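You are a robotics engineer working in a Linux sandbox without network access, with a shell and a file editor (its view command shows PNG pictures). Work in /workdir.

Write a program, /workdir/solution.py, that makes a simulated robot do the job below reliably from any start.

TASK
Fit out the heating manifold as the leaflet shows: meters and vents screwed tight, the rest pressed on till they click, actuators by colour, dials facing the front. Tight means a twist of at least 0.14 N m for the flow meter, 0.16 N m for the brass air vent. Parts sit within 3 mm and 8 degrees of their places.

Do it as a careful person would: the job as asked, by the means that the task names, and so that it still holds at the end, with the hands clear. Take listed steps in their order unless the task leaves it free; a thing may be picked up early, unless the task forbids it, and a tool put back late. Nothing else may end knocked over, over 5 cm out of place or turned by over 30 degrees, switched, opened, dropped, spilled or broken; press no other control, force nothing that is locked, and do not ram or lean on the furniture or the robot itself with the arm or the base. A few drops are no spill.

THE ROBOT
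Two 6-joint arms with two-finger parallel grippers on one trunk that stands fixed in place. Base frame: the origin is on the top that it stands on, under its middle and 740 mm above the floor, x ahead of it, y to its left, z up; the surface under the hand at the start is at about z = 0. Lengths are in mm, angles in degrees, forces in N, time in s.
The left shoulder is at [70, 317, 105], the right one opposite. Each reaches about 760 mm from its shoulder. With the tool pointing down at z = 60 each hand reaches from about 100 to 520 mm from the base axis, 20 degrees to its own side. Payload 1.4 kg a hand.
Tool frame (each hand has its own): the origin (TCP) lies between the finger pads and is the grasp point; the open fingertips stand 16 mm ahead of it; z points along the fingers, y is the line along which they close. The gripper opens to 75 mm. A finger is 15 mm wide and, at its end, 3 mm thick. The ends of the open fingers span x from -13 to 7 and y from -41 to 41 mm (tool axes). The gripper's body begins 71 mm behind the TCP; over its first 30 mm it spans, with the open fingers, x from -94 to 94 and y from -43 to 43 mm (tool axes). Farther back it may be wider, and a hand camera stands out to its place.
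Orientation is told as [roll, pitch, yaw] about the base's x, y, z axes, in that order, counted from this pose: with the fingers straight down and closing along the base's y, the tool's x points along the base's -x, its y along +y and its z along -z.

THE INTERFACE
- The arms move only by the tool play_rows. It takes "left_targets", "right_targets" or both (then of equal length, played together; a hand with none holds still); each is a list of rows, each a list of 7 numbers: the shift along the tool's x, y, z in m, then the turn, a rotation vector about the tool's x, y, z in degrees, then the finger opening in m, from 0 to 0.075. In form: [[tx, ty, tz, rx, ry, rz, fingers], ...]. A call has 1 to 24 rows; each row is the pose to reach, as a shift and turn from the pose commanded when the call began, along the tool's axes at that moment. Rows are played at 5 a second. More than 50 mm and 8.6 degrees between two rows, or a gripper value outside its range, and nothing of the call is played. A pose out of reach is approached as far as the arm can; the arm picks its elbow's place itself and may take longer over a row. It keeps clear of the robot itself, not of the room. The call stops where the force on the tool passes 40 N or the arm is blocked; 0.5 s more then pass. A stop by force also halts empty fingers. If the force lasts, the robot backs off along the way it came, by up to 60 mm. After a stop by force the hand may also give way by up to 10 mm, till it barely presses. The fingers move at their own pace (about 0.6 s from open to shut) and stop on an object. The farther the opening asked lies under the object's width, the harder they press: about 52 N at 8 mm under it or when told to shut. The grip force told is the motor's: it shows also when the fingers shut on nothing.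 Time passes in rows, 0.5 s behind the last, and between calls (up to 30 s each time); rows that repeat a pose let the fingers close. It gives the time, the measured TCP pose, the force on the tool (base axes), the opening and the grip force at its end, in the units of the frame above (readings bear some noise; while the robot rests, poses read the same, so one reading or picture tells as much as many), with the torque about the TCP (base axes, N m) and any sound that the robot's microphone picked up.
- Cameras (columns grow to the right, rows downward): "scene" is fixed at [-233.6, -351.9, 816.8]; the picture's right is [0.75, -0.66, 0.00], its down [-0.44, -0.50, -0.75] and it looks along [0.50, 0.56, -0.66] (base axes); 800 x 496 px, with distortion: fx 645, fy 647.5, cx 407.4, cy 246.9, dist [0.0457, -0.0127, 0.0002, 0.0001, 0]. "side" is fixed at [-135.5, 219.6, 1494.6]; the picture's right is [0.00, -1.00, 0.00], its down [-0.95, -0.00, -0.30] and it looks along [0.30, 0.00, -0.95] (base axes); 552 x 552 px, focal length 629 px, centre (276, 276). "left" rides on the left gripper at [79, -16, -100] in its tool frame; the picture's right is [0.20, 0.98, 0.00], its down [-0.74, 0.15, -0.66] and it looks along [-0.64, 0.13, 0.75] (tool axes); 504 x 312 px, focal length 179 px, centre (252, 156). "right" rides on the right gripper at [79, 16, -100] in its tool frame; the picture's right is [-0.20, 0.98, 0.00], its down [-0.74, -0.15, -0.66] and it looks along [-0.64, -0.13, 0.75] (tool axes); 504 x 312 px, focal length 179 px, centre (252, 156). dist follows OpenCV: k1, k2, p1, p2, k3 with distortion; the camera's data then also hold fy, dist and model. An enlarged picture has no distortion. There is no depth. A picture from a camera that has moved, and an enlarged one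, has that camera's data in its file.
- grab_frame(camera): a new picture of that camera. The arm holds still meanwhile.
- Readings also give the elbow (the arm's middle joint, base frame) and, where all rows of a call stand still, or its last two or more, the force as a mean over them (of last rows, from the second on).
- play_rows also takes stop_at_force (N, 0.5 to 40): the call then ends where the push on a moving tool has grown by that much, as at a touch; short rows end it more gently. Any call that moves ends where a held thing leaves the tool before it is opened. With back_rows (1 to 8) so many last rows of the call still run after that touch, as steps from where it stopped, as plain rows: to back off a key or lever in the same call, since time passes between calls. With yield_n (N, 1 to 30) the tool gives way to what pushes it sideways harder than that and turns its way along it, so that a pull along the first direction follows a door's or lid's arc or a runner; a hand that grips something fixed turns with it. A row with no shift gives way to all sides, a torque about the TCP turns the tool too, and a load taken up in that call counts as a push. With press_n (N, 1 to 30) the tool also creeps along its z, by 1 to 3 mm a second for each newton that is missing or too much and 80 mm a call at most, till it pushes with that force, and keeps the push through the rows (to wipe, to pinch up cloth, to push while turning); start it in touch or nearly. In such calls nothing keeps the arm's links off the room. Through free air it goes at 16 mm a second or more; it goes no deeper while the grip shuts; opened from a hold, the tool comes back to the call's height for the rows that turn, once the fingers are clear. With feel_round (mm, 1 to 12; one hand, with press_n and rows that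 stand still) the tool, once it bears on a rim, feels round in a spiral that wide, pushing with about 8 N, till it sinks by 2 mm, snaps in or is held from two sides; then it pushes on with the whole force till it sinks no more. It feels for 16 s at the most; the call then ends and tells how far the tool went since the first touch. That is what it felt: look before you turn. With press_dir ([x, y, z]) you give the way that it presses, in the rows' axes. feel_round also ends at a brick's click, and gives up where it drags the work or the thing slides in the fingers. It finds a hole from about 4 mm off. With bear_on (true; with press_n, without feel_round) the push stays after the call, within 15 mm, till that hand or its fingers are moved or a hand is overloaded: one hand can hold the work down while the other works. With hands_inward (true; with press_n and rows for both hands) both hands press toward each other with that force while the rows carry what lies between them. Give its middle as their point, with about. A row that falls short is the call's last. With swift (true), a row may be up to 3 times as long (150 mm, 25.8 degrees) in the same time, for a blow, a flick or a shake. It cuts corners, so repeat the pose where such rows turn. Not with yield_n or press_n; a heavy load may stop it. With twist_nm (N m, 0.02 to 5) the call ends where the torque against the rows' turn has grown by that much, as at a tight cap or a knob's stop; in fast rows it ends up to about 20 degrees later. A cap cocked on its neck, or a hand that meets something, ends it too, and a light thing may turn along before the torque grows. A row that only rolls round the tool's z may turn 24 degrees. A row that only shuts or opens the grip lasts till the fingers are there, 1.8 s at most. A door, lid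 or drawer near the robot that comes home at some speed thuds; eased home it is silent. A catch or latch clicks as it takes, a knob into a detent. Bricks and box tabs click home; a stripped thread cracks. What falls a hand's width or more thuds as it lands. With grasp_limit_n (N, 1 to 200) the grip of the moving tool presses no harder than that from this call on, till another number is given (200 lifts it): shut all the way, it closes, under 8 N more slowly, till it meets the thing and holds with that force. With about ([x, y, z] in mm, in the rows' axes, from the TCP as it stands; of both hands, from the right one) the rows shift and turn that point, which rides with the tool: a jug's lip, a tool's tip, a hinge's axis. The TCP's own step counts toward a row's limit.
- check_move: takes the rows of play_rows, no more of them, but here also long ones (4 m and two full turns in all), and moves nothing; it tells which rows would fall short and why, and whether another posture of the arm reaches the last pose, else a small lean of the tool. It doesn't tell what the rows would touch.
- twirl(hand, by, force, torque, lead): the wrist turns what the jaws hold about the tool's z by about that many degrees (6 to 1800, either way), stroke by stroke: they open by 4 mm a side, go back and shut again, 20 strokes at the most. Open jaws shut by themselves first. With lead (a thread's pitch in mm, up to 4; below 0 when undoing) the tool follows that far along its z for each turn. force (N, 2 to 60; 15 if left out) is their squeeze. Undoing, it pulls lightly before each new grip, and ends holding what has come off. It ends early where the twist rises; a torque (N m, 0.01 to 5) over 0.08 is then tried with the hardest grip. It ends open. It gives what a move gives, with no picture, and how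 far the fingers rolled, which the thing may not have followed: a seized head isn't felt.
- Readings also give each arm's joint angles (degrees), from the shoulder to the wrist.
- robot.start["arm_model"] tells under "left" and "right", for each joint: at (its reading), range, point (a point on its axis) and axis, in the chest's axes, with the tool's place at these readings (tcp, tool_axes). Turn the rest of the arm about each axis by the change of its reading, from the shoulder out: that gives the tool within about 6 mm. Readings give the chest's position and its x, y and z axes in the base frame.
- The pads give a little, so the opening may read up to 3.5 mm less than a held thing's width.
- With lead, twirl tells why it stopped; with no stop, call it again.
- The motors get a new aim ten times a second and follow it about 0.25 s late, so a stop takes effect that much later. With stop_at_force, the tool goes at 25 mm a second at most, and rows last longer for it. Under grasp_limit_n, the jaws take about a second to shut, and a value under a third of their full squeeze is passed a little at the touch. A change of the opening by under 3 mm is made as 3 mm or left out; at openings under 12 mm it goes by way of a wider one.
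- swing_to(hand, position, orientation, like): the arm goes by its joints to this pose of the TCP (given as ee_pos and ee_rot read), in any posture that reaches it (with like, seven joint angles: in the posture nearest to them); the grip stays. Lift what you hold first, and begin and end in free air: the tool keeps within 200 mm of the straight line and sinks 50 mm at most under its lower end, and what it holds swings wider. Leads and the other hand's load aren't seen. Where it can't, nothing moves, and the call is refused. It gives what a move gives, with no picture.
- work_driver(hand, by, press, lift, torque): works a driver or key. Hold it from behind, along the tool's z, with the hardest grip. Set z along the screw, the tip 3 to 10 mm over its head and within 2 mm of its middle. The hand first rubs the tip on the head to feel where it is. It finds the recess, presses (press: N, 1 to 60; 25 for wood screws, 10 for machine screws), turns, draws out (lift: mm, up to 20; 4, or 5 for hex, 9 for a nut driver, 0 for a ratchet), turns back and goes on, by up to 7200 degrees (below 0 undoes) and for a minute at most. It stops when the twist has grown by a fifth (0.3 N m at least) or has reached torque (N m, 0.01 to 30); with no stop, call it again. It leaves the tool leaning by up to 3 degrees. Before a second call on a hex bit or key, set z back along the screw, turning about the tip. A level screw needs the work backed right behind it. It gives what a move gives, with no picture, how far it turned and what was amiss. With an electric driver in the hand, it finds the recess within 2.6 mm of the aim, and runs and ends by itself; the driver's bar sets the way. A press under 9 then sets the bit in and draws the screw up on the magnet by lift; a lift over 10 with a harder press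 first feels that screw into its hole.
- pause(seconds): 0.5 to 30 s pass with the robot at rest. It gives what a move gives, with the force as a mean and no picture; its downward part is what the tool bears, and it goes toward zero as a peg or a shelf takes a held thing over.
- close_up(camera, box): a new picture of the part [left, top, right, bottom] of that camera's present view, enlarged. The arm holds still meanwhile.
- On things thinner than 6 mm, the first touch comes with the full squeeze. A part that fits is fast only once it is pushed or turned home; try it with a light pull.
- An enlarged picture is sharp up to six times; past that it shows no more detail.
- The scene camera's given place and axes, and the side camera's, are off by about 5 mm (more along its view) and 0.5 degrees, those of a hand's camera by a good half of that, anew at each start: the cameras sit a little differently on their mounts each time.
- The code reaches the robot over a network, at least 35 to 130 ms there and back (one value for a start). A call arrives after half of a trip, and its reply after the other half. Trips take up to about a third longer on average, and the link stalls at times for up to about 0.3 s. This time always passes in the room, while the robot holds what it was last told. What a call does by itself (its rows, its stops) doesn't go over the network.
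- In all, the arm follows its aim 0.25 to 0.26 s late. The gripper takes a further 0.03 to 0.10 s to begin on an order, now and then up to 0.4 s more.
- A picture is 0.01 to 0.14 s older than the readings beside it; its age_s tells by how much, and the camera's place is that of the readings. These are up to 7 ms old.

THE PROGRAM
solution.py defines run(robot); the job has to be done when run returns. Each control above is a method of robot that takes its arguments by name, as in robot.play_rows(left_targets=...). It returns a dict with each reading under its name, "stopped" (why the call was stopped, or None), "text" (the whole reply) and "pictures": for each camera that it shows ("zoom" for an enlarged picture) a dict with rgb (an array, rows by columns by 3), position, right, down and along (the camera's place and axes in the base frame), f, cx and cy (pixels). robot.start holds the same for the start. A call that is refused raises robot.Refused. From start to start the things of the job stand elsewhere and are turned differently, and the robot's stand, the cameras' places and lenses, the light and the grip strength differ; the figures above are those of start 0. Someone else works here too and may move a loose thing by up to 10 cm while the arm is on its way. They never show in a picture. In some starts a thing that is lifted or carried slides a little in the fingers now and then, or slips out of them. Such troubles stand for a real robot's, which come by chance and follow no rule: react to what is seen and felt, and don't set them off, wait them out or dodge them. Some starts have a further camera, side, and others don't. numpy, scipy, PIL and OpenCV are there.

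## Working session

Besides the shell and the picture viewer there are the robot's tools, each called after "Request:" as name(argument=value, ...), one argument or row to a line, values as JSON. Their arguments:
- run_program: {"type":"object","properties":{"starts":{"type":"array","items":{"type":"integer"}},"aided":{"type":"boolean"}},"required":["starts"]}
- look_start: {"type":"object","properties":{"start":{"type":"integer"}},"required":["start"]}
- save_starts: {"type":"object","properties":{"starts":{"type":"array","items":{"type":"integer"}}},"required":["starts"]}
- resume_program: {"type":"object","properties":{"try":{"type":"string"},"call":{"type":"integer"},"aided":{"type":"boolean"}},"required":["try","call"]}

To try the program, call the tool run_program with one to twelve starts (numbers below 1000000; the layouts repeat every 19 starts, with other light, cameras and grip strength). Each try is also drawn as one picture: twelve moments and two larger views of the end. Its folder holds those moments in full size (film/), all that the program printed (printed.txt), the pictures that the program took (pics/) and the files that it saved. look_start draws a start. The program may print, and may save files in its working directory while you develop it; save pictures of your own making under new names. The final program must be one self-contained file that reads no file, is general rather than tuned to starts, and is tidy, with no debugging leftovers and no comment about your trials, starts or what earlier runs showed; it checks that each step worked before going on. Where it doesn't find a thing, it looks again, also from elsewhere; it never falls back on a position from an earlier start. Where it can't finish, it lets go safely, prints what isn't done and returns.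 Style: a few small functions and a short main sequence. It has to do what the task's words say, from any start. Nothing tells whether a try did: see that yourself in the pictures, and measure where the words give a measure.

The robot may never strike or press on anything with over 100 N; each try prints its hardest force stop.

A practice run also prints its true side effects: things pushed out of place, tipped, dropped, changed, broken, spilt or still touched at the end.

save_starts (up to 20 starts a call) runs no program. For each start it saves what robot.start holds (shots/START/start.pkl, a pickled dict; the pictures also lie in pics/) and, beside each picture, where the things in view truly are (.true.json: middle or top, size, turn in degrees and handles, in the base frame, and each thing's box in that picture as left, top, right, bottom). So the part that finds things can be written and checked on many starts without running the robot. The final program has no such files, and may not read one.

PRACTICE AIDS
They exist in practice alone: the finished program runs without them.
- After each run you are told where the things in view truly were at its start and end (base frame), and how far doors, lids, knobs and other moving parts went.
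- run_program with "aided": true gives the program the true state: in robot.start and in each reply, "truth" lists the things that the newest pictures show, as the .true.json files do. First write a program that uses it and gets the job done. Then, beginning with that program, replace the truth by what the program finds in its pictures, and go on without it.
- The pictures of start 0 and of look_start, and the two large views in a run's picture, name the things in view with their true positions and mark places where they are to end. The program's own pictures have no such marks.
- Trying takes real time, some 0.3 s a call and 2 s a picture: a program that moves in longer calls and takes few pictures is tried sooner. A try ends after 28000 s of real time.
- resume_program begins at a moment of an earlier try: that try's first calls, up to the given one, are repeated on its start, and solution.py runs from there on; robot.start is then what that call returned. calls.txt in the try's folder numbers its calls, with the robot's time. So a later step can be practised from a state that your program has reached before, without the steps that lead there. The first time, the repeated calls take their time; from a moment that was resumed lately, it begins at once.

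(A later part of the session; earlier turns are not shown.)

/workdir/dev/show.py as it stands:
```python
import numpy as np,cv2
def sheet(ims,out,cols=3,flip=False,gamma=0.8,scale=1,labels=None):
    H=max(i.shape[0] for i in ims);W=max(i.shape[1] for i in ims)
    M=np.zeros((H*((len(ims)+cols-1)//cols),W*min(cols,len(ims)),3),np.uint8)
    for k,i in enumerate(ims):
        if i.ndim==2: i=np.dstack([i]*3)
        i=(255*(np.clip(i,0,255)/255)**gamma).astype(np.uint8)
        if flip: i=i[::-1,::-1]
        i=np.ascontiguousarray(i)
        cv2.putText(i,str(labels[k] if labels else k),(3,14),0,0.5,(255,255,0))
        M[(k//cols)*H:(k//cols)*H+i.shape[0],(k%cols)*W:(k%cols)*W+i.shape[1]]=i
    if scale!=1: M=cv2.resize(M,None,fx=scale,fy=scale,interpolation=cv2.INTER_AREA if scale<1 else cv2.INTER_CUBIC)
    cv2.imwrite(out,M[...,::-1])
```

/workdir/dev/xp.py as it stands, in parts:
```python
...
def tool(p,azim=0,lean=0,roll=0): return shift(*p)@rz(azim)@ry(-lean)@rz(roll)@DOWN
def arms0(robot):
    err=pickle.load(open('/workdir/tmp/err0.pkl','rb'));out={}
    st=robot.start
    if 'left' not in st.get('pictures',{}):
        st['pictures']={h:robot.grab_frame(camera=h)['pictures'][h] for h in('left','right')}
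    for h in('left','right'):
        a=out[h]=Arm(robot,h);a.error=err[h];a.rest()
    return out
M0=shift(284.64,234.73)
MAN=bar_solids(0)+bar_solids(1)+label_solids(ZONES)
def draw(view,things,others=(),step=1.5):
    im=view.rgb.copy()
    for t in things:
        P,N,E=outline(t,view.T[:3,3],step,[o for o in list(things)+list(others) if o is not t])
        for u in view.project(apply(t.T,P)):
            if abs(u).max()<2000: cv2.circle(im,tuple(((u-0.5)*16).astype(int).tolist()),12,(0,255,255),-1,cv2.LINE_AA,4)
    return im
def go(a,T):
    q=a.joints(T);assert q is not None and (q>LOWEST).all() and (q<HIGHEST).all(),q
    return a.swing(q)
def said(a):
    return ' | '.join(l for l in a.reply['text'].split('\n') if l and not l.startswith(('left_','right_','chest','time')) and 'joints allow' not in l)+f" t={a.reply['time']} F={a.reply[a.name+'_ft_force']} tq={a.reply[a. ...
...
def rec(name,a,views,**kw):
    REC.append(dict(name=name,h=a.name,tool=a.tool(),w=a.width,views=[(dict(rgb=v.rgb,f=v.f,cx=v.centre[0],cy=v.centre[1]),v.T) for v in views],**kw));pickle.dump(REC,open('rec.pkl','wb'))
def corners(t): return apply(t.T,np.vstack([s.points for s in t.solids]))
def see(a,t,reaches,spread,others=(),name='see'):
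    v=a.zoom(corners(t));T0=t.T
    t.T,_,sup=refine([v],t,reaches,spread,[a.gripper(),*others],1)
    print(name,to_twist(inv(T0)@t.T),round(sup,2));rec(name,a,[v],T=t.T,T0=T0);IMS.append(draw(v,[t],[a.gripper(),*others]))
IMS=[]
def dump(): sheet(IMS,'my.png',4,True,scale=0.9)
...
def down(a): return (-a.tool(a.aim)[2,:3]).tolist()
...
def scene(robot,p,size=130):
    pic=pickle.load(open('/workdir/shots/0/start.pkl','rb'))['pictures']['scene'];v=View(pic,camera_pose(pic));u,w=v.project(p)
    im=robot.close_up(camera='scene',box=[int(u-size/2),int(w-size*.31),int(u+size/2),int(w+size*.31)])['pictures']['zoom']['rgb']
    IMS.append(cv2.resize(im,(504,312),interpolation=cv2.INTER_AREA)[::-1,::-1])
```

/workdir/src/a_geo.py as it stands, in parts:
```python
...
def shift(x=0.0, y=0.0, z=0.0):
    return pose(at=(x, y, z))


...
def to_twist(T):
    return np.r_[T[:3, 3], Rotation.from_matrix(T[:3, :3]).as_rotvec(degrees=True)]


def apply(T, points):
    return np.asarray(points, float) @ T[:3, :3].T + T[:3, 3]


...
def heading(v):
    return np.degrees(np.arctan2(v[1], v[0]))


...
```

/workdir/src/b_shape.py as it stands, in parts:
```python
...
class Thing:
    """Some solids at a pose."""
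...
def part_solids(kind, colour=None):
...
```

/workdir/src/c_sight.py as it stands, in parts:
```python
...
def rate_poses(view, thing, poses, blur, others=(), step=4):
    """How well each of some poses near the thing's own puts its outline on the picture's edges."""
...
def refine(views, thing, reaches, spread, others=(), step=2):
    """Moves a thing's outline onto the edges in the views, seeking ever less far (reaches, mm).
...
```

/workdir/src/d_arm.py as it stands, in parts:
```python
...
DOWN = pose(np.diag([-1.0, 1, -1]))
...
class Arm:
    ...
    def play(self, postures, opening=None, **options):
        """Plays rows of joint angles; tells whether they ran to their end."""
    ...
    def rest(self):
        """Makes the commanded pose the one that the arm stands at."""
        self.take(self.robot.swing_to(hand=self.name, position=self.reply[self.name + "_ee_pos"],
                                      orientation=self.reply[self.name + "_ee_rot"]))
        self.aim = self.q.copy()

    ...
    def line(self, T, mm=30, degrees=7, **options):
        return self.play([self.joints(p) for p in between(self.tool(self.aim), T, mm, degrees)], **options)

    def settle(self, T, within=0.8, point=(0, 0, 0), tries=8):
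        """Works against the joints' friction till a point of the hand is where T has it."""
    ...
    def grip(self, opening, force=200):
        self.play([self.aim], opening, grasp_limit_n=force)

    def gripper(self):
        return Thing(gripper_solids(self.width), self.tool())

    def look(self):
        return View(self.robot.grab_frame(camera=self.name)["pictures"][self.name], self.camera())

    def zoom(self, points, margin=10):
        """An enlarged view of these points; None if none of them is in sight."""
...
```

Request:
run_program(
  starts=[0],
)

```text
start 0: the program ran to its end; ended at 41 s after 51 calls; force stops 0; side effects: mani dial0 is still touched; picture: runs/019_start0/film.png
truly, at the start (base frame, mm): flow meter middle [274.0, -5.0, 53.0], turned -79.0 degrees; flow meter middle [287.0, -70.0, 53.0], turned -79.0 degrees; flow meter middle [299.0, -134.0, 53.0], turned -79.0 degrees; flow meter middle [336.0, 7.0, 53.0], turned -79.0 degrees; red locking collar middle [272.0, 581.0, 11.0], turned 39.0 degrees; red locking collar middle [69.0, 483.0, 11.0], turned -146.0 degrees; red locking collar middle [278.0, 741.0, 11.0], turned 90.0 degrees; red locking collar middle [521.0, 413.0, 11.0], turned 2.0 degrees; brass air vent middle [349.0, -57.0, 52.0], turned -79.0 degrees; brass air vent middle [362.0, -122.0, 52.0], turned -79.0 degrees; green actuator middle [354.0, 503.0, 26.0], turned -101.0 degrees; yellow actuator middle [382.0, 718.0, 21.0], turned 117.0 degrees; purple actuator middle [436.0, 539.0, 26.0], turned -75.0 degrees; orange actuator middle [365.0, 592.0, 26.0], turned -108.0 degrees; red valve handle middle [143.0, 505.0, 9.0], turned -176.0 degrees; blue valve handle middle [621.0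, 540.0, 9.0], turned 140.0 degrees
truly, at the end (base frame, mm): flow meter middle [274.0, -5.0, 53.0], turned -79.0 degrees; flow meter middle [287.0, -70.0, 53.0], turned -79.0 degrees; flow meter middle [299.0, -134.0, 53.0], turned -79.0 degrees; flow meter middle [336.0, 7.0, 53.0], turned -79.0 degrees; red locking collar middle [272.0, 581.0, 11.0], turned 39.0 degrees; red locking collar middle [69.0, 483.0, 11.0], turned -146.0 degrees; red locking collar middle [278.0, 741.0, 11.0], turned 90.0 degrees; red locking collar middle [521.0, 413.0, 11.0], turned 2.0 degrees; brass air vent middle [349.0, -57.0, 52.0], turned -79.0 degrees; brass air vent middle [362.0, -122.0, 52.0], turned -79.0 degrees; green actuator middle [354.0, 503.0, 26.0], turned -101.0 degrees; yellow actuator middle [382.0, 718.0, 21.0], turned 117.0 degrees; purple actuator middle [436.0, 539.0, 26.0], turned -75.0 degrees; orange actuator middle [365.0, 592.0, 26.0], turned -108.0 degrees; red valve handle middle [143.0, 505.0, 9.0], turned -176.0 degrees; blue valve handle middle [621.0, 540.0, 9.0], turned 140.0 degrees
dial [-1.2  1.3  0.6  1.8 -0.1 -0. ] 0.74
[[  0.    1.    0.3 147. ]
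 [  0.   -0.3   1.  -28.8]
 [  1.    0.   -0.    6.1]
 [  0.    0.    0.    1. ]]
open [ 0.4 -0.  -0.2 -0.1 -0.1  0. ] 0.74
 t=15.1 F=[-0.7, -1.3, 0.4] tq=[-0.01, -0.02, -0.04] w=38.5 g=52.5
held [-0.  -0.3  0.2 -0.1 -0.2  0. ] 0.75
man [-1.9  0.6  3.4] 0.8550135501355014
hover [-0.1  0.3  0.2  0.2 -0.5  0.1] 0.65
[ 1.3  1.3  3.8 -0.  -0.2 -0.2]
 t=32.9 F=[-1.0, 1.4, -0.4] tq=[-0.05, 0.03, -0.01] w=38.5 g=52.3 [ 1.2  1.3  4.  -0.  -0.2 -0.2]
 t=33.7 F=[1.1, 1.5, 0.7] tq=[-0.05, 0.01, -0.01] w=38.5 g=52.2 [ 0.8  1.1  2.4  0.   0.  -0.2]
 t=34.5 F=[0.4, 2.0, -0.6] tq=[-0.04, -0.04, 0.0] w=38.5 g=51.7 [ 1.3  1.2 -1.2  0.  -0.1 -0.2]
 t=35.2 F=[0.2, 1.1, 1.1] tq=[-0.03, -0.02, 0.04] w=38.5 g=52.3 [ 2.4  1.6 -6.2  0.  -0.4 -0.3]
 t=36.2 F=[0.6, 2.1, -0.2] tq=[-0.07, -0.02, 0.01] w=38.5 g=52.1 [ 0.9  1.3 -5.3 -0.   0.  -0.2]
 t=37.0 F=[0.8, 2.4, -0.2] tq=[-0.03, -0.02, -0.01] w=38.5 g=52.2 [  1.8   1.3 -10.1   0.   -0.1  -0.3]
 t=37.8 F=[1.1, 1.0, 0.7] tq=[-0.06, 0.02, 0.04] w=38.5 g=51.7 [ 1.2  1.4 -9.7  0.   0.1 -0.3]
 t=38.5 F=[-0.9, 0.3, 1.5] tq=[-0.12, 0.04, -0.03] w=38.5 g=52.2 [ 1.   1.4 -9.9 -0.   0.2 -0.2]
 t=39.3 F=[1.2, 1.4, -1.0] tq=[-0.06, 0.0, 0.0] w=38.5 g=52.5 [  1.2   0.9 -14.   -0.    0.3  -0.2]
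 t=40.1 F=[-0.8, 0.7, 1.2] tq=[-0.07, 0.02, -0.02] w=38.5 g=51.4 [  0.7   1.  -14.   -0.    0.5  -0.2]
 t=40.9 F=[0.6, 1.3, 1.6] tq=[-0.12, 0.03, -0.01] w=38.5 g=52.2 [ -0.    1.  -14.5  -0.    0.9  -0.2]
```

```bash
cd /workdir; d=$(ls -d runs/* | tail -n 1); cp $d/my.png tmp/a.png
```

```text
(no output)
```

View /workdir/tmp/a.png

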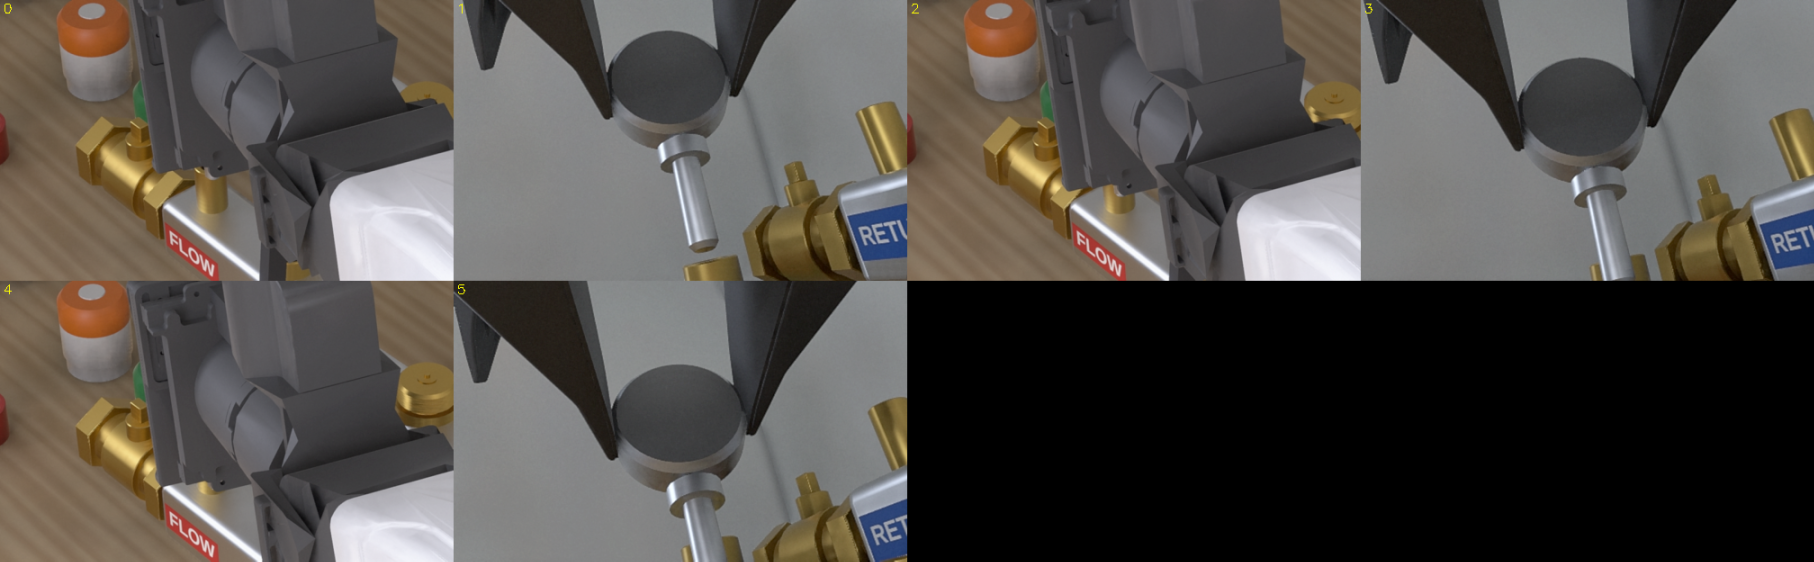

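```bash
cd /workdir; cat > solution.py <<'E'
import sys;sys.path.insert(0,'/workdir/dev')
from xp import *
lie=lambda x,y,yaw:shift(x,y,7.3)@rz(yaw)@ry(90)@rz(180)@shift(z=-51)
def find(a,d,x0,y0,w0):
    d.T=lie(x0,y0,w0);v=a.look()
    P=np.array([lie(x0+x,y0+y,w0+w) for x in range(-12,13,2) for y in range(-12,13,2) for w in range(-20,21,4)])
    d.T=P[rate_poses(v,d,P,2).argmax()]
    see(a,d,[4,3,2,1,0.7],[2,4,4,5,.3,.3],name='dial')
def run(robot):
    A=arms0(robot);a=A['right'];man=Thing(MAN,M0);b=A['left']
    try:
        go(a,tool([350,-280,230],0,30));go(a,tool([230,-100,200],50,30));go(a,tool([163,20,100],110,0))
        d=Thing(part_solids('dial'));find(a,d,163,20,72)
        c=apply(d.T,(0,0,51));T=tool([c[0],c[1],20],110,0)
        a.line(shift(z=12)@T,opening=62);a.settle(shift(z=12)@T,1.5);a.line(T,6);a.grip(0);a.line(shift(z=40)@T)
        T=tool([170,130,20],0,0);go(a,shift(z=40)@T);a.line(T,10);a.grip(62);a.line(shift(z=80)@T);go(a,tool([230,-100,200],50,30));go(a,tool([350,-280,230],0,30))
        a=b;go(a,tool([200,540,260],55,30));go(a,tool([220,250,260],-20,30));go(a,tool([160,140,100],-38,0));find(a,d,170,130,-38)
        c=apply(d.T,(0,0,17));az=heading(d.T[:3,2])
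        T=shift(*c)@rz(az)@ry(15)@DOWN@shift(-1,0,-12)
        go(a,shift(z=40)@T);a.line(shift(z=12)@T,opening=30);a.settle(shift(z=12)@T,1.5);a.line(T,6);a.settle(T,1)
        see(a,d,[2,1,0.7],[1,2,2,3,.3,.3],name='open')
        a.grip(0);G=inv(a.tool())@d.T;print(said(a),G[:3,3])
        a.line(shift(z=60)@T,15);d.T=a.tool()@G;see(a,d,[2,1,0.7],[.7,2,2,3,.4,2],name='held');G=inv(a.tool())@d.T
        go(a,tool([220,200,200],-30,30));go(a,tool([270,340,200],10,75))
        slot=shift(0,136.8,108.8)
        T=M0@slot@rz(10+180)@inv(G)
        a.line(shift(z=12)@T)
        vs=[a.zoom(apply(man.T@slot,box((-50,90),(-70,70),(-20,20))),0),a.look()];T0=man.T;d.T=a.tool()@G
        man.T,_,sup=refine(vs,man,[8,5,3,2,1,0.7],[6,6,6,.4,.4,.4],[a.gripper(),d],2);print('man',apply(man.T,slot[:3,3])-apply(T0,slot[:3,3]),sup)
        IMS.append(draw(vs[0],[man],[a.gripper(),d],2));rec('man',a,vs,T=man.T)
        see(a,d,[2,1,0.7],[.7,1,1,2,.4,2],[man],'hover');G=inv(a.tool())@d.T
        S=man.T@slot@rz(190);T=S@inv(G);rel=lambda:to_twist(inv(S)@a.tool()@G)
        a.settle(shift(z=5)@T,0.7,G[:3,3]);print(rel())
        for k in range(6):
            a.line(shift(z=-3)@a.tool(a.aim));print(said(a),rel())
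        IMS.append(a.zoom(corners(d)).rgb);scene(robot,S[:3,3]+[0,0,20])
        a.grip(30);a.line(a.tool(a.aim)@shift(z=-40));IMS.append(a.zoom(corners(d)).rgb);scene(robot,S[:3,3]+[0,0,20])
        pickle.dump((G,S),open('/workdir/tmp/G.pkl','wb'))
    finally: dump()
E
```

```text
(no output)
```

Request:
run_program(
  starts=[0],
)

```text
start 0: the program ran to its end; ended at 58 s after 60 calls; force stops 0; side effects: none; picture: runs/020_start0/film.png
truly, at the start (base frame, mm): flow meter middle [274.0, -5.0, 53.0], turned -79.0 degrees; flow meter middle [287.0, -70.0, 53.0], turned -79.0 degrees; flow meter middle [299.0, -134.0, 53.0], turned -79.0 degrees; flow meter middle [336.0, 7.0, 53.0], turned -79.0 degrees; red locking collar middle [272.0, 581.0, 11.0], turned 39.0 degrees; red locking collar middle [69.0, 483.0, 11.0], turned -146.0 degrees; red locking collar middle [278.0, 741.0, 11.0], turned 90.0 degrees; red locking collar middle [521.0, 413.0, 11.0], turned 2.0 degrees; brass air vent middle [349.0, -57.0, 52.0], turned -79.0 degrees; brass air vent middle [362.0, -122.0, 52.0], turned -79.0 degrees; green actuator middle [354.0, 503.0, 26.0], turned -101.0 degrees; yellow actuator middle [382.0, 718.0, 21.0], turned 117.0 degrees; purple actuator middle [436.0, 539.0, 26.0], turned -75.0 degrees; orange actuator middle [365.0, 592.0, 26.0], turned -108.0 degrees; red valve handle middle [143.0, 505.0, 9.0], turned -176.0 degrees; blue valve handle middle [621.0, 540.0, 9.0], turned 140.0 degrees
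truly, at the end (base frame, mm): flow meter middle [274.0, -5.0, 53.0], turned -79.0 degrees; flow meter middle [287.0, -70.0, 53.0], turned -79.0 degrees; flow meter middle [299.0, -134.0, 53.0], turned -79.0 degrees; flow meter middle [336.0, 7.0, 53.0], turned -79.0 degrees; red locking collar middle [69.0, 483.0, 11.0], turned -146.0 degrees; red locking collar middle [278.0, 741.0, 11.0], turned 90.0 degrees; red locking collar middle [521.0, 413.0, 11.0], turned 2.0 degrees; brass air vent middle [349.0, -57.0, 52.0], turned -79.0 degrees; brass air vent middle [362.0, -122.0, 52.0], turned -79.0 degrees; green actuator middle [354.0, 503.0, 26.0], turned -101.0 degrees; yellow actuator middle [382.0, 718.0, 21.0], turned 117.0 degrees; purple actuator middle [436.0, 539.0, 26.0], turned -75.0 degrees; orange actuator middle [365.0, 592.0, 26.0], turned -108.0 degrees; red valve handle middle [143.0, 505.0, 9.0], turned -176.0 degrees; blue valve handle middle [621.0, 540.0, 9.0], turned 140.0 degrees; dial thermometer middle [407.0, 398.0, 7.0], turned 93.0 degrees
dial [-1.1  2.  -0.   0.7 -0.   0.1] 0.68
dial [-0.6 -1.  -0.3 -1.2 -0.1  0. ] 0.83
open [-1.3 -1.4  0.4 -0.7 -0.3 -0. ] 0.81
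 t=40.6 F=[0.9, -1.1, 1.4] tq=[-0.06, -0.03, 0.0] w=12.8 g=52.2 [12.9  0.8 18.8]
held [-0.2 -0.3 -0.2 -0.2 -0.1 -0.2] 0.64
man [-1.7  1.8 -1.1] 0.838737949167397
hover [ 0.1  0.  -0.2 -0.1 -0.  -0.2] 0.83
[-0.2  0.5  5.1  0.2 -0.3 -0.1]
 t=52.1 F=[0.1, -0.2, -0.2] tq=[0.0, 0.05, -0.01] w=12.4 g=51.8 [-1.8  0.7  7.1  0.1  0.2 -0.3]
 t=52.9 F=[0.6, 0.3, 0.7] tq=[0.02, 0.05, 0.0] w=12.4 g=51.4 [-2.2 -0.3  7.3  0.   0.4 -0. ]
 t=53.7 F=[0.5, -0.6, 1.0] tq=[0.02, 0.08, 0.01] w=12.4 g=51.5 [-2.2 -0.   3.9  0.   0.4 -0.1]
 t=54.6 F=[0.4, -1.0, 1.0] tq=[-0.03, 0.05, 0.04] w=12.4 g=52.1 [-2.5 -0.3  2.7 -0.1  0.7 -0. ]
 t=55.3 F=[-0.6, 0.6, 1.8] tq=[0.01, 0.04, 0.0] w=12.4 g=52.1 [-2.8 -0.3 -0.3 -0.1  0.7 -0.1]
heard: thud | stopped in row 1 (left hand): the held thing left the tool; the commanded pose is now the measured one t=56.2 F=[0.4, -1.2, 1.0] tq=[0.0, 0.02, 0.03] w=0.0 g=37.4 [-3.3 -0.5 -2.3 -0.1  1.  -0. ]
```

```bash
cd /workdir; d=$(ls -d runs/* | tail -n 1); cp $d/my.png tmp/a.png
```

```text
(no output)
```

View /workdir/tmp/a.png

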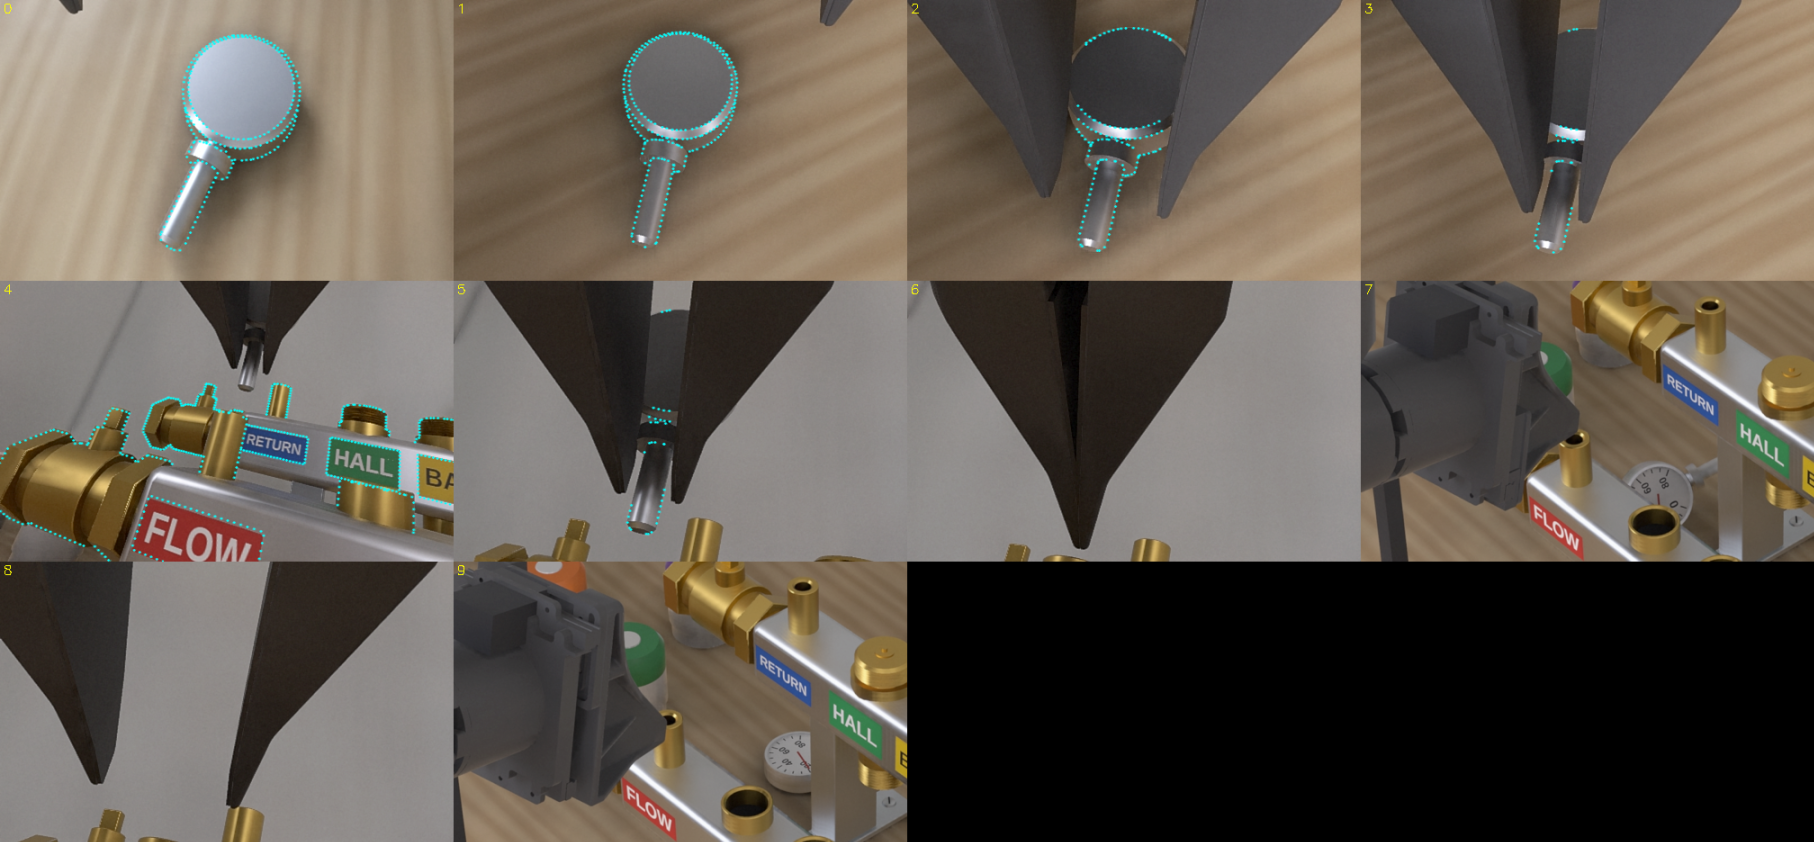

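```bash
cd /workdir; cat > solution.py <<'E'
import sys;sys.path.insert(0,'/workdir/dev')
from xp import *
def run(robot):
    A=arms0(robot);a=A['left'];go(a,tool([200,540,260],55,30))
    for T in (tool([270,340,230],10,72),tool([375,200,240],-15,38)):
        go(a,T);print('pose',a.q)
        err=lambda:(a.tool()-a.tool(a.aim))[:3,3]
        for name,up,mm,kw in (('fast',20,10,{}),('mid',15,3,{}),('slow',15,1,{}),('saf',15,5,dict(stop_at_force=8))):
            E=[]
            for k in range(8):
                z=-2*(k%4)
                a.line(shift(z=up)@T,20);a.line(shift(z=z)@T,mm,**kw);E.append(err())
            E=np.array(E);print(name,'mean',E.mean(0),'sd',E.std(0).round(2).tolist(),'x',E[:,0],'y',E[:,1])
        E=[]
        for k in range(8):
            a.line(shift(z=15)@T,20);a.play([a.aim]*(1+k%3),press_n=4,press_dir=down(a));E.append((a.tool()-T)[:3,3]);a.rest()
        print('press',np.array(E).T)
E
```

```text
(no output)
```

Request:
run_program(
  starts=[0],
)

```text
start 0: the program ran to its end; ended at 244 s after 181 calls; force stops 0; side effects: none; picture: runs/021_start0/film.png
truly, at the start (base frame, mm): flow meter middle [274.0, -5.0, 53.0], turned -79.0 degrees; flow meter middle [287.0, -70.0, 53.0], turned -79.0 degrees; flow meter middle [299.0, -134.0, 53.0], turned -79.0 degrees; flow meter middle [336.0, 7.0, 53.0], turned -79.0 degrees; red locking collar middle [272.0, 581.0, 11.0], turned 39.0 degrees; red locking collar middle [69.0, 483.0, 11.0], turned -146.0 degrees; red locking collar middle [278.0, 741.0, 11.0], turned 90.0 degrees; red locking collar middle [521.0, 413.0, 11.0], turned 2.0 degrees; brass air vent middle [349.0, -57.0, 52.0], turned -79.0 degrees; brass air vent middle [362.0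, -122.0, 52.0], turned -79.0 degrees; green actuator middle [354.0, 503.0, 26.0], turned -101.0 degrees; yellow actuator middle [382.0, 718.0, 21.0], turned 117.0 degrees; purple actuator middle [436.0, 539.0, 26.0], turned -75.0 degrees; orange actuator middle [365.0, 592.0, 26.0], turned -108.0 degrees; red valve handle middle [143.0, 505.0, 9.0], turned -176.0 degrees; blue valve handle middle [621.0, 540.0, 9.0], turned 140.0 degrees
truly, at the end (base frame, mm): flow meter middle [274.0, -5.0, 53.0], turned -79.0 degrees; flow meter middle [287.0, -70.0, 53.0], turned -79.0 degrees; flow meter middle [299.0, -134.0, 53.0], turned -79.0 degrees; flow meter middle [336.0, 7.0, 53.0], turned -79.0 degrees; red locking collar middle [272.0, 581.0, 11.0], turned 39.0 degrees; red locking collar middle [69.0, 483.0, 11.0], turned -146.0 degrees; red locking collar middle [278.0, 741.0, 11.0], turned 90.0 degrees; red locking collar middle [521.0, 413.0, 11.0], turned 2.0 degrees; brass air vent middle [349.0, -57.0, 52.0], turned -79.0 degrees; brass air vent middle [362.0, -122.0, 52.0], turned -79.0 degrees; green actuator middle [354.0, 503.0, 26.0], turned -101.0 degrees; yellow actuator middle [382.0, 718.0, 21.0], turned 117.0 degrees; purple actuator middle [436.0, 539.0, 26.0], turned -75.0 degrees; orange actuator middle [365.0, 592.0, 26.0], turned -108.0 degrees; red valve handle middle [143.0, 505.0, 9.0], turned -176.0 degrees; blue valve handle middle [621.0, 540.0, 9.0], turned 140.0 degrees
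pose [ -9.1 -58.6 137.3  34.8  91.8  -1. ]
fast mean [-0.7 -0.2  0.7] sd [0.6, 0.49, 0.39] x [-0.5 -1.6  0.4 -1.2 -0.7 -0.4 -0.5 -1.3] y [-0.4  0.2 -1.2  0.3 -0.7  0.2  0.1 -0.3]
mid mean [-0.7 -0.1  0.6] sd [0.29, 0.44, 0.46] x [-0.6 -0.3 -0.6 -1.2 -0.8 -0.5 -0.9 -0.5] y [-0.4 -0.3 -0.7  0.7 -0.1  0.5 -0.2 -0.4]
slow mean [-0.9  0.   0.8] sd [0.35, 0.39, 0.33] x [-0.9 -1.3 -0.9 -0.5 -0.5 -1.6 -0.8 -1. ] y [-0.3  0.8 -0.3 -0.   0.4 -0.4 -0.1  0.2]
saf mean [-0.6 -0.1  1. ] sd [0.4, 0.32, 0.21] x [-0.2 -0.3 -0.4 -0.2 -1.2 -0.9 -1.2 -0.6] y [-0.1  0.2 -0.1 -0.3 -0.1 -0.6  0.6 -0.1]
press [[ 0.5 -0.2 -0.7  1.  -0.1 -0.9  0.2  0.1]
 [-0.2 -0.2  0.6  0.1 -0.1  0.1  0.1  0.8]
 [11.9 13.3  8.5 11.5 12.5  8.7 11.5 12. ]]
pose [17.3 -3.8 87.6 63.4 92.3  0.4]
fast mean [ 0.6 -1.  -1.8] sd [0.48, 0.42, 0.53] x [0.1 0.4 0.8 1.5 0.5 1.  0.1 0.1] y [-1.6 -0.7 -1.5 -0.2 -0.8 -0.9 -1.3 -1. ]
mid mean [ 0.1 -0.6 -1.5] sd [0.41, 0.36, 0.24] x [-0.5  0.2 -0.2  0.1 -0.2  0.6  0.9  0.3] y [-0.5 -0.3  0.  -0.7 -0.5 -1.2 -0.7 -1. ]
slow mean [-0.  -0.9 -1.7] sd [0.31, 0.33, 0.34] x [-0.1  0.   0.   0.2 -0.1 -0.7  0.1  0.5] y [-0.5 -1.2 -0.5 -1.1 -1.  -1.4 -0.6 -0.7]
saf mean [ 0.3 -0.6 -1.9] sd [0.61, 0.22, 0.42] x [ 0.2 -0.1 -0.5  1.  -0.3  0.4  0.5  1.4] y [-0.4 -1.  -0.4 -0.5 -0.9 -0.8 -0.4 -0.5]
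press [[-0.5 -0.8 -0.8 -0.8 -0.7 -0.7 -0.1  0. ]
 [ 0.1 -0.4  0.3 -0.4  0.1  0.1 -0.1  0.1]
 [15.7 11.1  6.8 13.7 11.7  5.7 13.8 11. ]]
```

```bash
cd /workdir; ls; ls src dev tmp; wc -l src/* dev/*; cat src/a_geo.py src/b_shape.py
```

```text
dev
pics
runs
shots
solution.py
src
start0
tmp
dev:
__pycache__
fitmodel.py
gen_poses.py
kin.py
mfit.py
mont.py
mot.py
shape.py
show.py
xp.py

src:
__pycache__
a_geo.py
b_shape.py
c_sight.py
d_arm.py

tmp:
008_start0.pkl
008_start19.pkl
G.pkl
a.png
b.png
ba0.py
ba1.pkl
ba1.py
ba2.pkl
ba2.py
ba3.pkl
ba3.py
ba4.py
ba5.pkl
ba5.py
cal0.pkl
cams0.pkl
err0.pkl
err0.py
fd.py
g1.py
g4.pkl
k0.py
k1.py
kfit.py
kfit2.py
l.py
parts.py
poses.pkl
scenes0.png
scenes1.png
scenes2.png
sides0.png
sides1.png
trk.py
      0 src/__pycache__
     67 src/a_geo.py
    120 src/b_shape.py
    169 src/c_sight.py
    135 src/d_arm.py
      0 dev/__pycache__
     59 dev/fitmodel.py
     35 dev/gen_poses.py
     45 dev/kin.py
     40 dev/mfit.py
     13 dev/mont.py
     59 dev/mot.py
    132 dev/shape.py
     13 dev/show.py
     81 dev/xp.py
    968 total
"""Fits out the heating manifold: flow meters, collars, vents, actuators, handles and dials.

Lengths are in mm and angles in degrees. A pose is a 4 x 4 matrix in the base frame. Every part has
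its origin at its foot and its z along the way it is put on.
"""
from itertools import product
from math import cos, radians, sin

import cv2
import numpy as np
from numpy.linalg import inv, norm
from scipy.optimize import least_squares
from scipy.spatial import ConvexHull
from scipy.spatial.transform import Rotation

# ---------------------------------------------------------------- geometry

UP = np.array([0, 0, 1.0])


def pose(turn=np.eye(3), at=(0, 0, 0)):
    T = np.eye(4)
    T[:3, :3], T[:3, 3] = turn, at
    return T


def shift(x=0.0, y=0.0, z=0.0):
    return pose(at=(x, y, z))


def rx(angle):
    c, s = cos(radians(angle)), sin(radians(angle))
    return pose([[1, 0, 0], [0, c, -s], [0, s, c]])


def ry(angle):
    c, s = cos(radians(angle)), sin(radians(angle))
    return pose([[c, 0, s], [0, 1, 0], [-s, 0, c]])


def rz(angle):
    c, s = cos(radians(angle)), sin(radians(angle))
    return pose([[c, -s, 0], [s, c, 0], [0, 0, 1]])


def from_twist(twist):
    return pose(Rotation.from_rotvec(twist[3:], degrees=True).as_matrix(), twist[:3])


def to_twist(T):
    return np.r_[T[:3, 3], Rotation.from_matrix(T[:3, :3]).as_rotvec(degrees=True)]


def apply(T, points):
    return np.asarray(points, float) @ T[:3, :3].T + T[:3, 3]


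def unit(v):
    return v / np.maximum(norm(v, axis=-1, keepdims=True), 1e-9)


def heading(v):
    return np.degrees(np.arctan2(v[1], v[0]))


def angle_between(a, b):
    return np.degrees(np.arccos(np.clip(unit(a) @ unit(b), -1, 1)))
from a_geo import *
# ---------------------------------------------------------------- shapes

PAINTS = dict(
    brass=(150, 110, 35), steel=(150, 150, 150), mirror=(150, 150, 150), white=(190, 190, 190), shade=(110, 110, 110),
    dark=(50, 50, 52), black=(20, 18, 15), red=(140, 35, 35), hollow=(60, 14, 14), blue=(25, 55, 130),
    green=(35, 110, 55), yellow=(200, 160, 15), purple=(85, 45, 125), orange=(200, 95, 25),
    finger=(55, 55, 55), table=(135, 118, 100))
ZONES = ("green", "yellow", "purple", "orange")


class Solid:
    """The convex hull of some points, in one paint."""

    def __init__(self, paint, points):
        self.paint, self.points = paint, np.asarray(points, float)
        hull = ConvexHull(self.points)
        self.planes = hull.equations[np.unique(hull.equations.round(4), axis=0, return_index=True)[1]]
        self.middle = (self.points.min(0) + self.points.max(0)) / 2
        self.radius = norm(self.points - self.middle, axis=1).max()
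        face, side = np.nonzero(hull.neighbors > np.arange(len(hull.neighbors))[:, None])
        faces = hull.equations[face], hull.equations[hull.neighbors[face, side]]
        bent = (faces[0][:, :3] * faces[1][:, :3]).sum(1) < 0.99999
        self.edge_faces = [f[bent] for f in faces]
        self.edge_ends = [hull.simplices[face, (side + k) % 3][bent] for k in (1, 2)]


class Thing:
    """Some solids at a pose."""

    def __init__(self, solids, T=None):
        self.solids, self.T = solids, T
        corners = np.vstack([s.points for s in solids])
        self.middle = (corners.min(0) + corners.max(0)) / 2
        self.radius = norm(corners - self.middle, axis=1).max()


def box(x, y, z):
    return np.array(list(product(x, y, z)), float)


def lathe(profile, at=np.eye(4), sides=32):
    """The points of a profile of (radius, height) turned about z."""
    a = np.arange(sides) * 2 * np.pi / sides
    return apply(at, np.vstack([np.c_[r * np.cos(a), r * np.sin(a), np.full(sides, z)] for r, z in profile]))


def disc(radius, z, at=np.eye(4)):
    return lathe([(radius, z - 0.02), (radius, z + 0.02)], at)


BARS = (shift(), shift(89.7, 0, 40.2))
PORTS = (75, 25, -25, -75)
VENT_Y, DIAL_Y, VALVE_Y = -141, 136.8, 196.7


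def bar_solids(rear):
    bar, along = BARS[rear], BARS[rear] @ shift(z=64.3) @ rx(-90) @ rz(30)
    solids = [Solid("steel", apply(bar, np.r_[box((-19.1, 19.1), (-157, 157), (48, 80.2)),
                                              box((-16, 16), (-157, 157), (45, 83.2))]))]
    holes = [(VENT_Y, 11.7, 93.6, 7.6), (DIAL_Y, 7.4, 108.8, 3.4)]
    for y in PORTS:
        if rear:
            solids += [Solid("brass", lathe([(14.5, 88), (14.5, 100), (13.5, 101)], bar @ shift(y=y))),
                       Solid("brass", lathe([(18, 83), (18, 88.6)], bar @ shift(y=y), 6))]
        else:
            holes.append((y, 12.5, 93.5, 9.5))
    for y, radius, top, bore in holes:
        solids += [Solid("brass", lathe([(radius, 83), (radius, top - 0.6), (radius - 0.6, top)], bar @ shift(y=y))),
                   Solid("black", disc(bore, top, bar @ shift(y=y)))]
    for radius, start, end, sides in ((20.1, 159.7, 172.4, 6), (20.1, 221.3, 232.4, 6), (20.3, -172.5, -161, 6),
                                      (17.6, 183, 210.6, 32), (14.3, 172, 222, 32)):
        solids.append(Solid("brass", lathe([(radius, start), (radius, end)], along, sides)))
    return solids + [Solid("brass", lathe([(7.6, 64), (7.6, 90.7)], bar @ shift(y=VALVE_Y))),
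                     Solid("brass", box((-3.2, 3.2), (-3.2, 3.2), (90, 100.7)) + apply(bar, (0, VALVE_Y, 0))),
                     Solid("blue" if rear else "red", apply(bar, box((-19.15, -19), (109, 153), (57, 73.3))))]


def label_solids(colours):
    return [Solid(colour, apply(BARS[1], box((-19.15, -19), (y - 20.2, y + 20.2), (54.2, 76.1))))
            for y, colour in zip(PORTS, colours)]


def part_solids(kind, colour=None):
    if kind == "meter":
        shapes = [("brass", lathe([(9.3, 0), (9.3, 10)])), ("brass", lathe([(12.5, 10), (12.5, 11.5)])),
                  ("brass", lathe([(12, 11), (12, 20.8)])), ("dark", lathe([(11.1, 20.8), (11.1, 34.5)])),
                  ("white", lathe([(9.7, 34.5), (9.7, 67.3), (7.7, 70)]))]
    elif kind == "vent":
        shapes = [("brass", lathe([(7.5, 0), (7.5, 9)])), ("brass", lathe([(10.7, 9), (10.7, 17)])),
                  ("brass", lathe([(11.3, 16.3), (15.3, 19.3), (15.3, 46)])),
                  ("brass", lathe([(17, 45.4), (17, 51), (15, 55.5)])),
                  ("dark", lathe([(4.1, 55.5), (4.1, 64), (3.1, 65)]))]
    elif kind == "collar":
        shapes = [("red", lathe([(15.9, 0), (16.5, 0.6), (16.5, 21.4), (15.9, 22)])),
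                  ("hollow", disc(13.3, 0)), ("hollow", disc(13.3, 22))]
    elif kind == "actuator":
        shapes = [("white", lathe([(19.3, 0), (19.6, 10)])), ("white", lathe([(20, 9), (21, 10), (21, 33.7)])),
                  (colour, lathe([(21, 33.7), (21, 46.3), (17.7, 51.5)])),
                  ("white", lathe([(8.1, 51.5), (8.1, 52)])), ("shade", disc(15.3, 0))]
    elif kind == "handle":
        wing = np.array([(x, y, z) for x, z in ((9, 4), (9, 15.1), (26.4, 7.3), (30, 13), (28.5, 23), (20, 23))
                         for y in (-3.4, 3.4)])
        shapes = [(colour, box((-9, 9), (-9, 9), (0, 16))), (colour, wing), (colour, wing * (-1, 1, 1))]
    else:
        back = shift(z=51) @ ry(90)
        shapes = [("mirror", points) for points in (
            lathe([(20, -7.3), (20, 4.5)], back), disc(20, 4.5, back), disc(18, 7, back),
            lathe([(2.9, 0), (3.9, 1.5), (3.9, 24.3)]), lathe([(7.2, 24.3), (7.2, 29)]), lathe([(3.5, 29), (3.5, 32)]))]
    return [Solid(*shape) for shape in shapes]


def gripper_solids(opening):
    solids = [Solid("finger", box((-96, 4), (-48, 48), (-80, -50)))]
    for side in (-1, 1):
        blade = [(x, side * (opening / 2 + t), z) for x, z, thick in
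                 ((7, 16, 3), (-8, 16, 3), (8, -48, 27), (-50, -30, 20), (-50, -48, 27)) for t in (0, thick)]
        solids += [Solid("finger", blade),
                   Solid("finger", box((-96, 8), (side * opening / 2, side * (opening / 2 + 27)), (-60, -36)))]
    return solidswc: src/__pycache__: Is a directory
wc: dev/__pycache__: Is a directory
```

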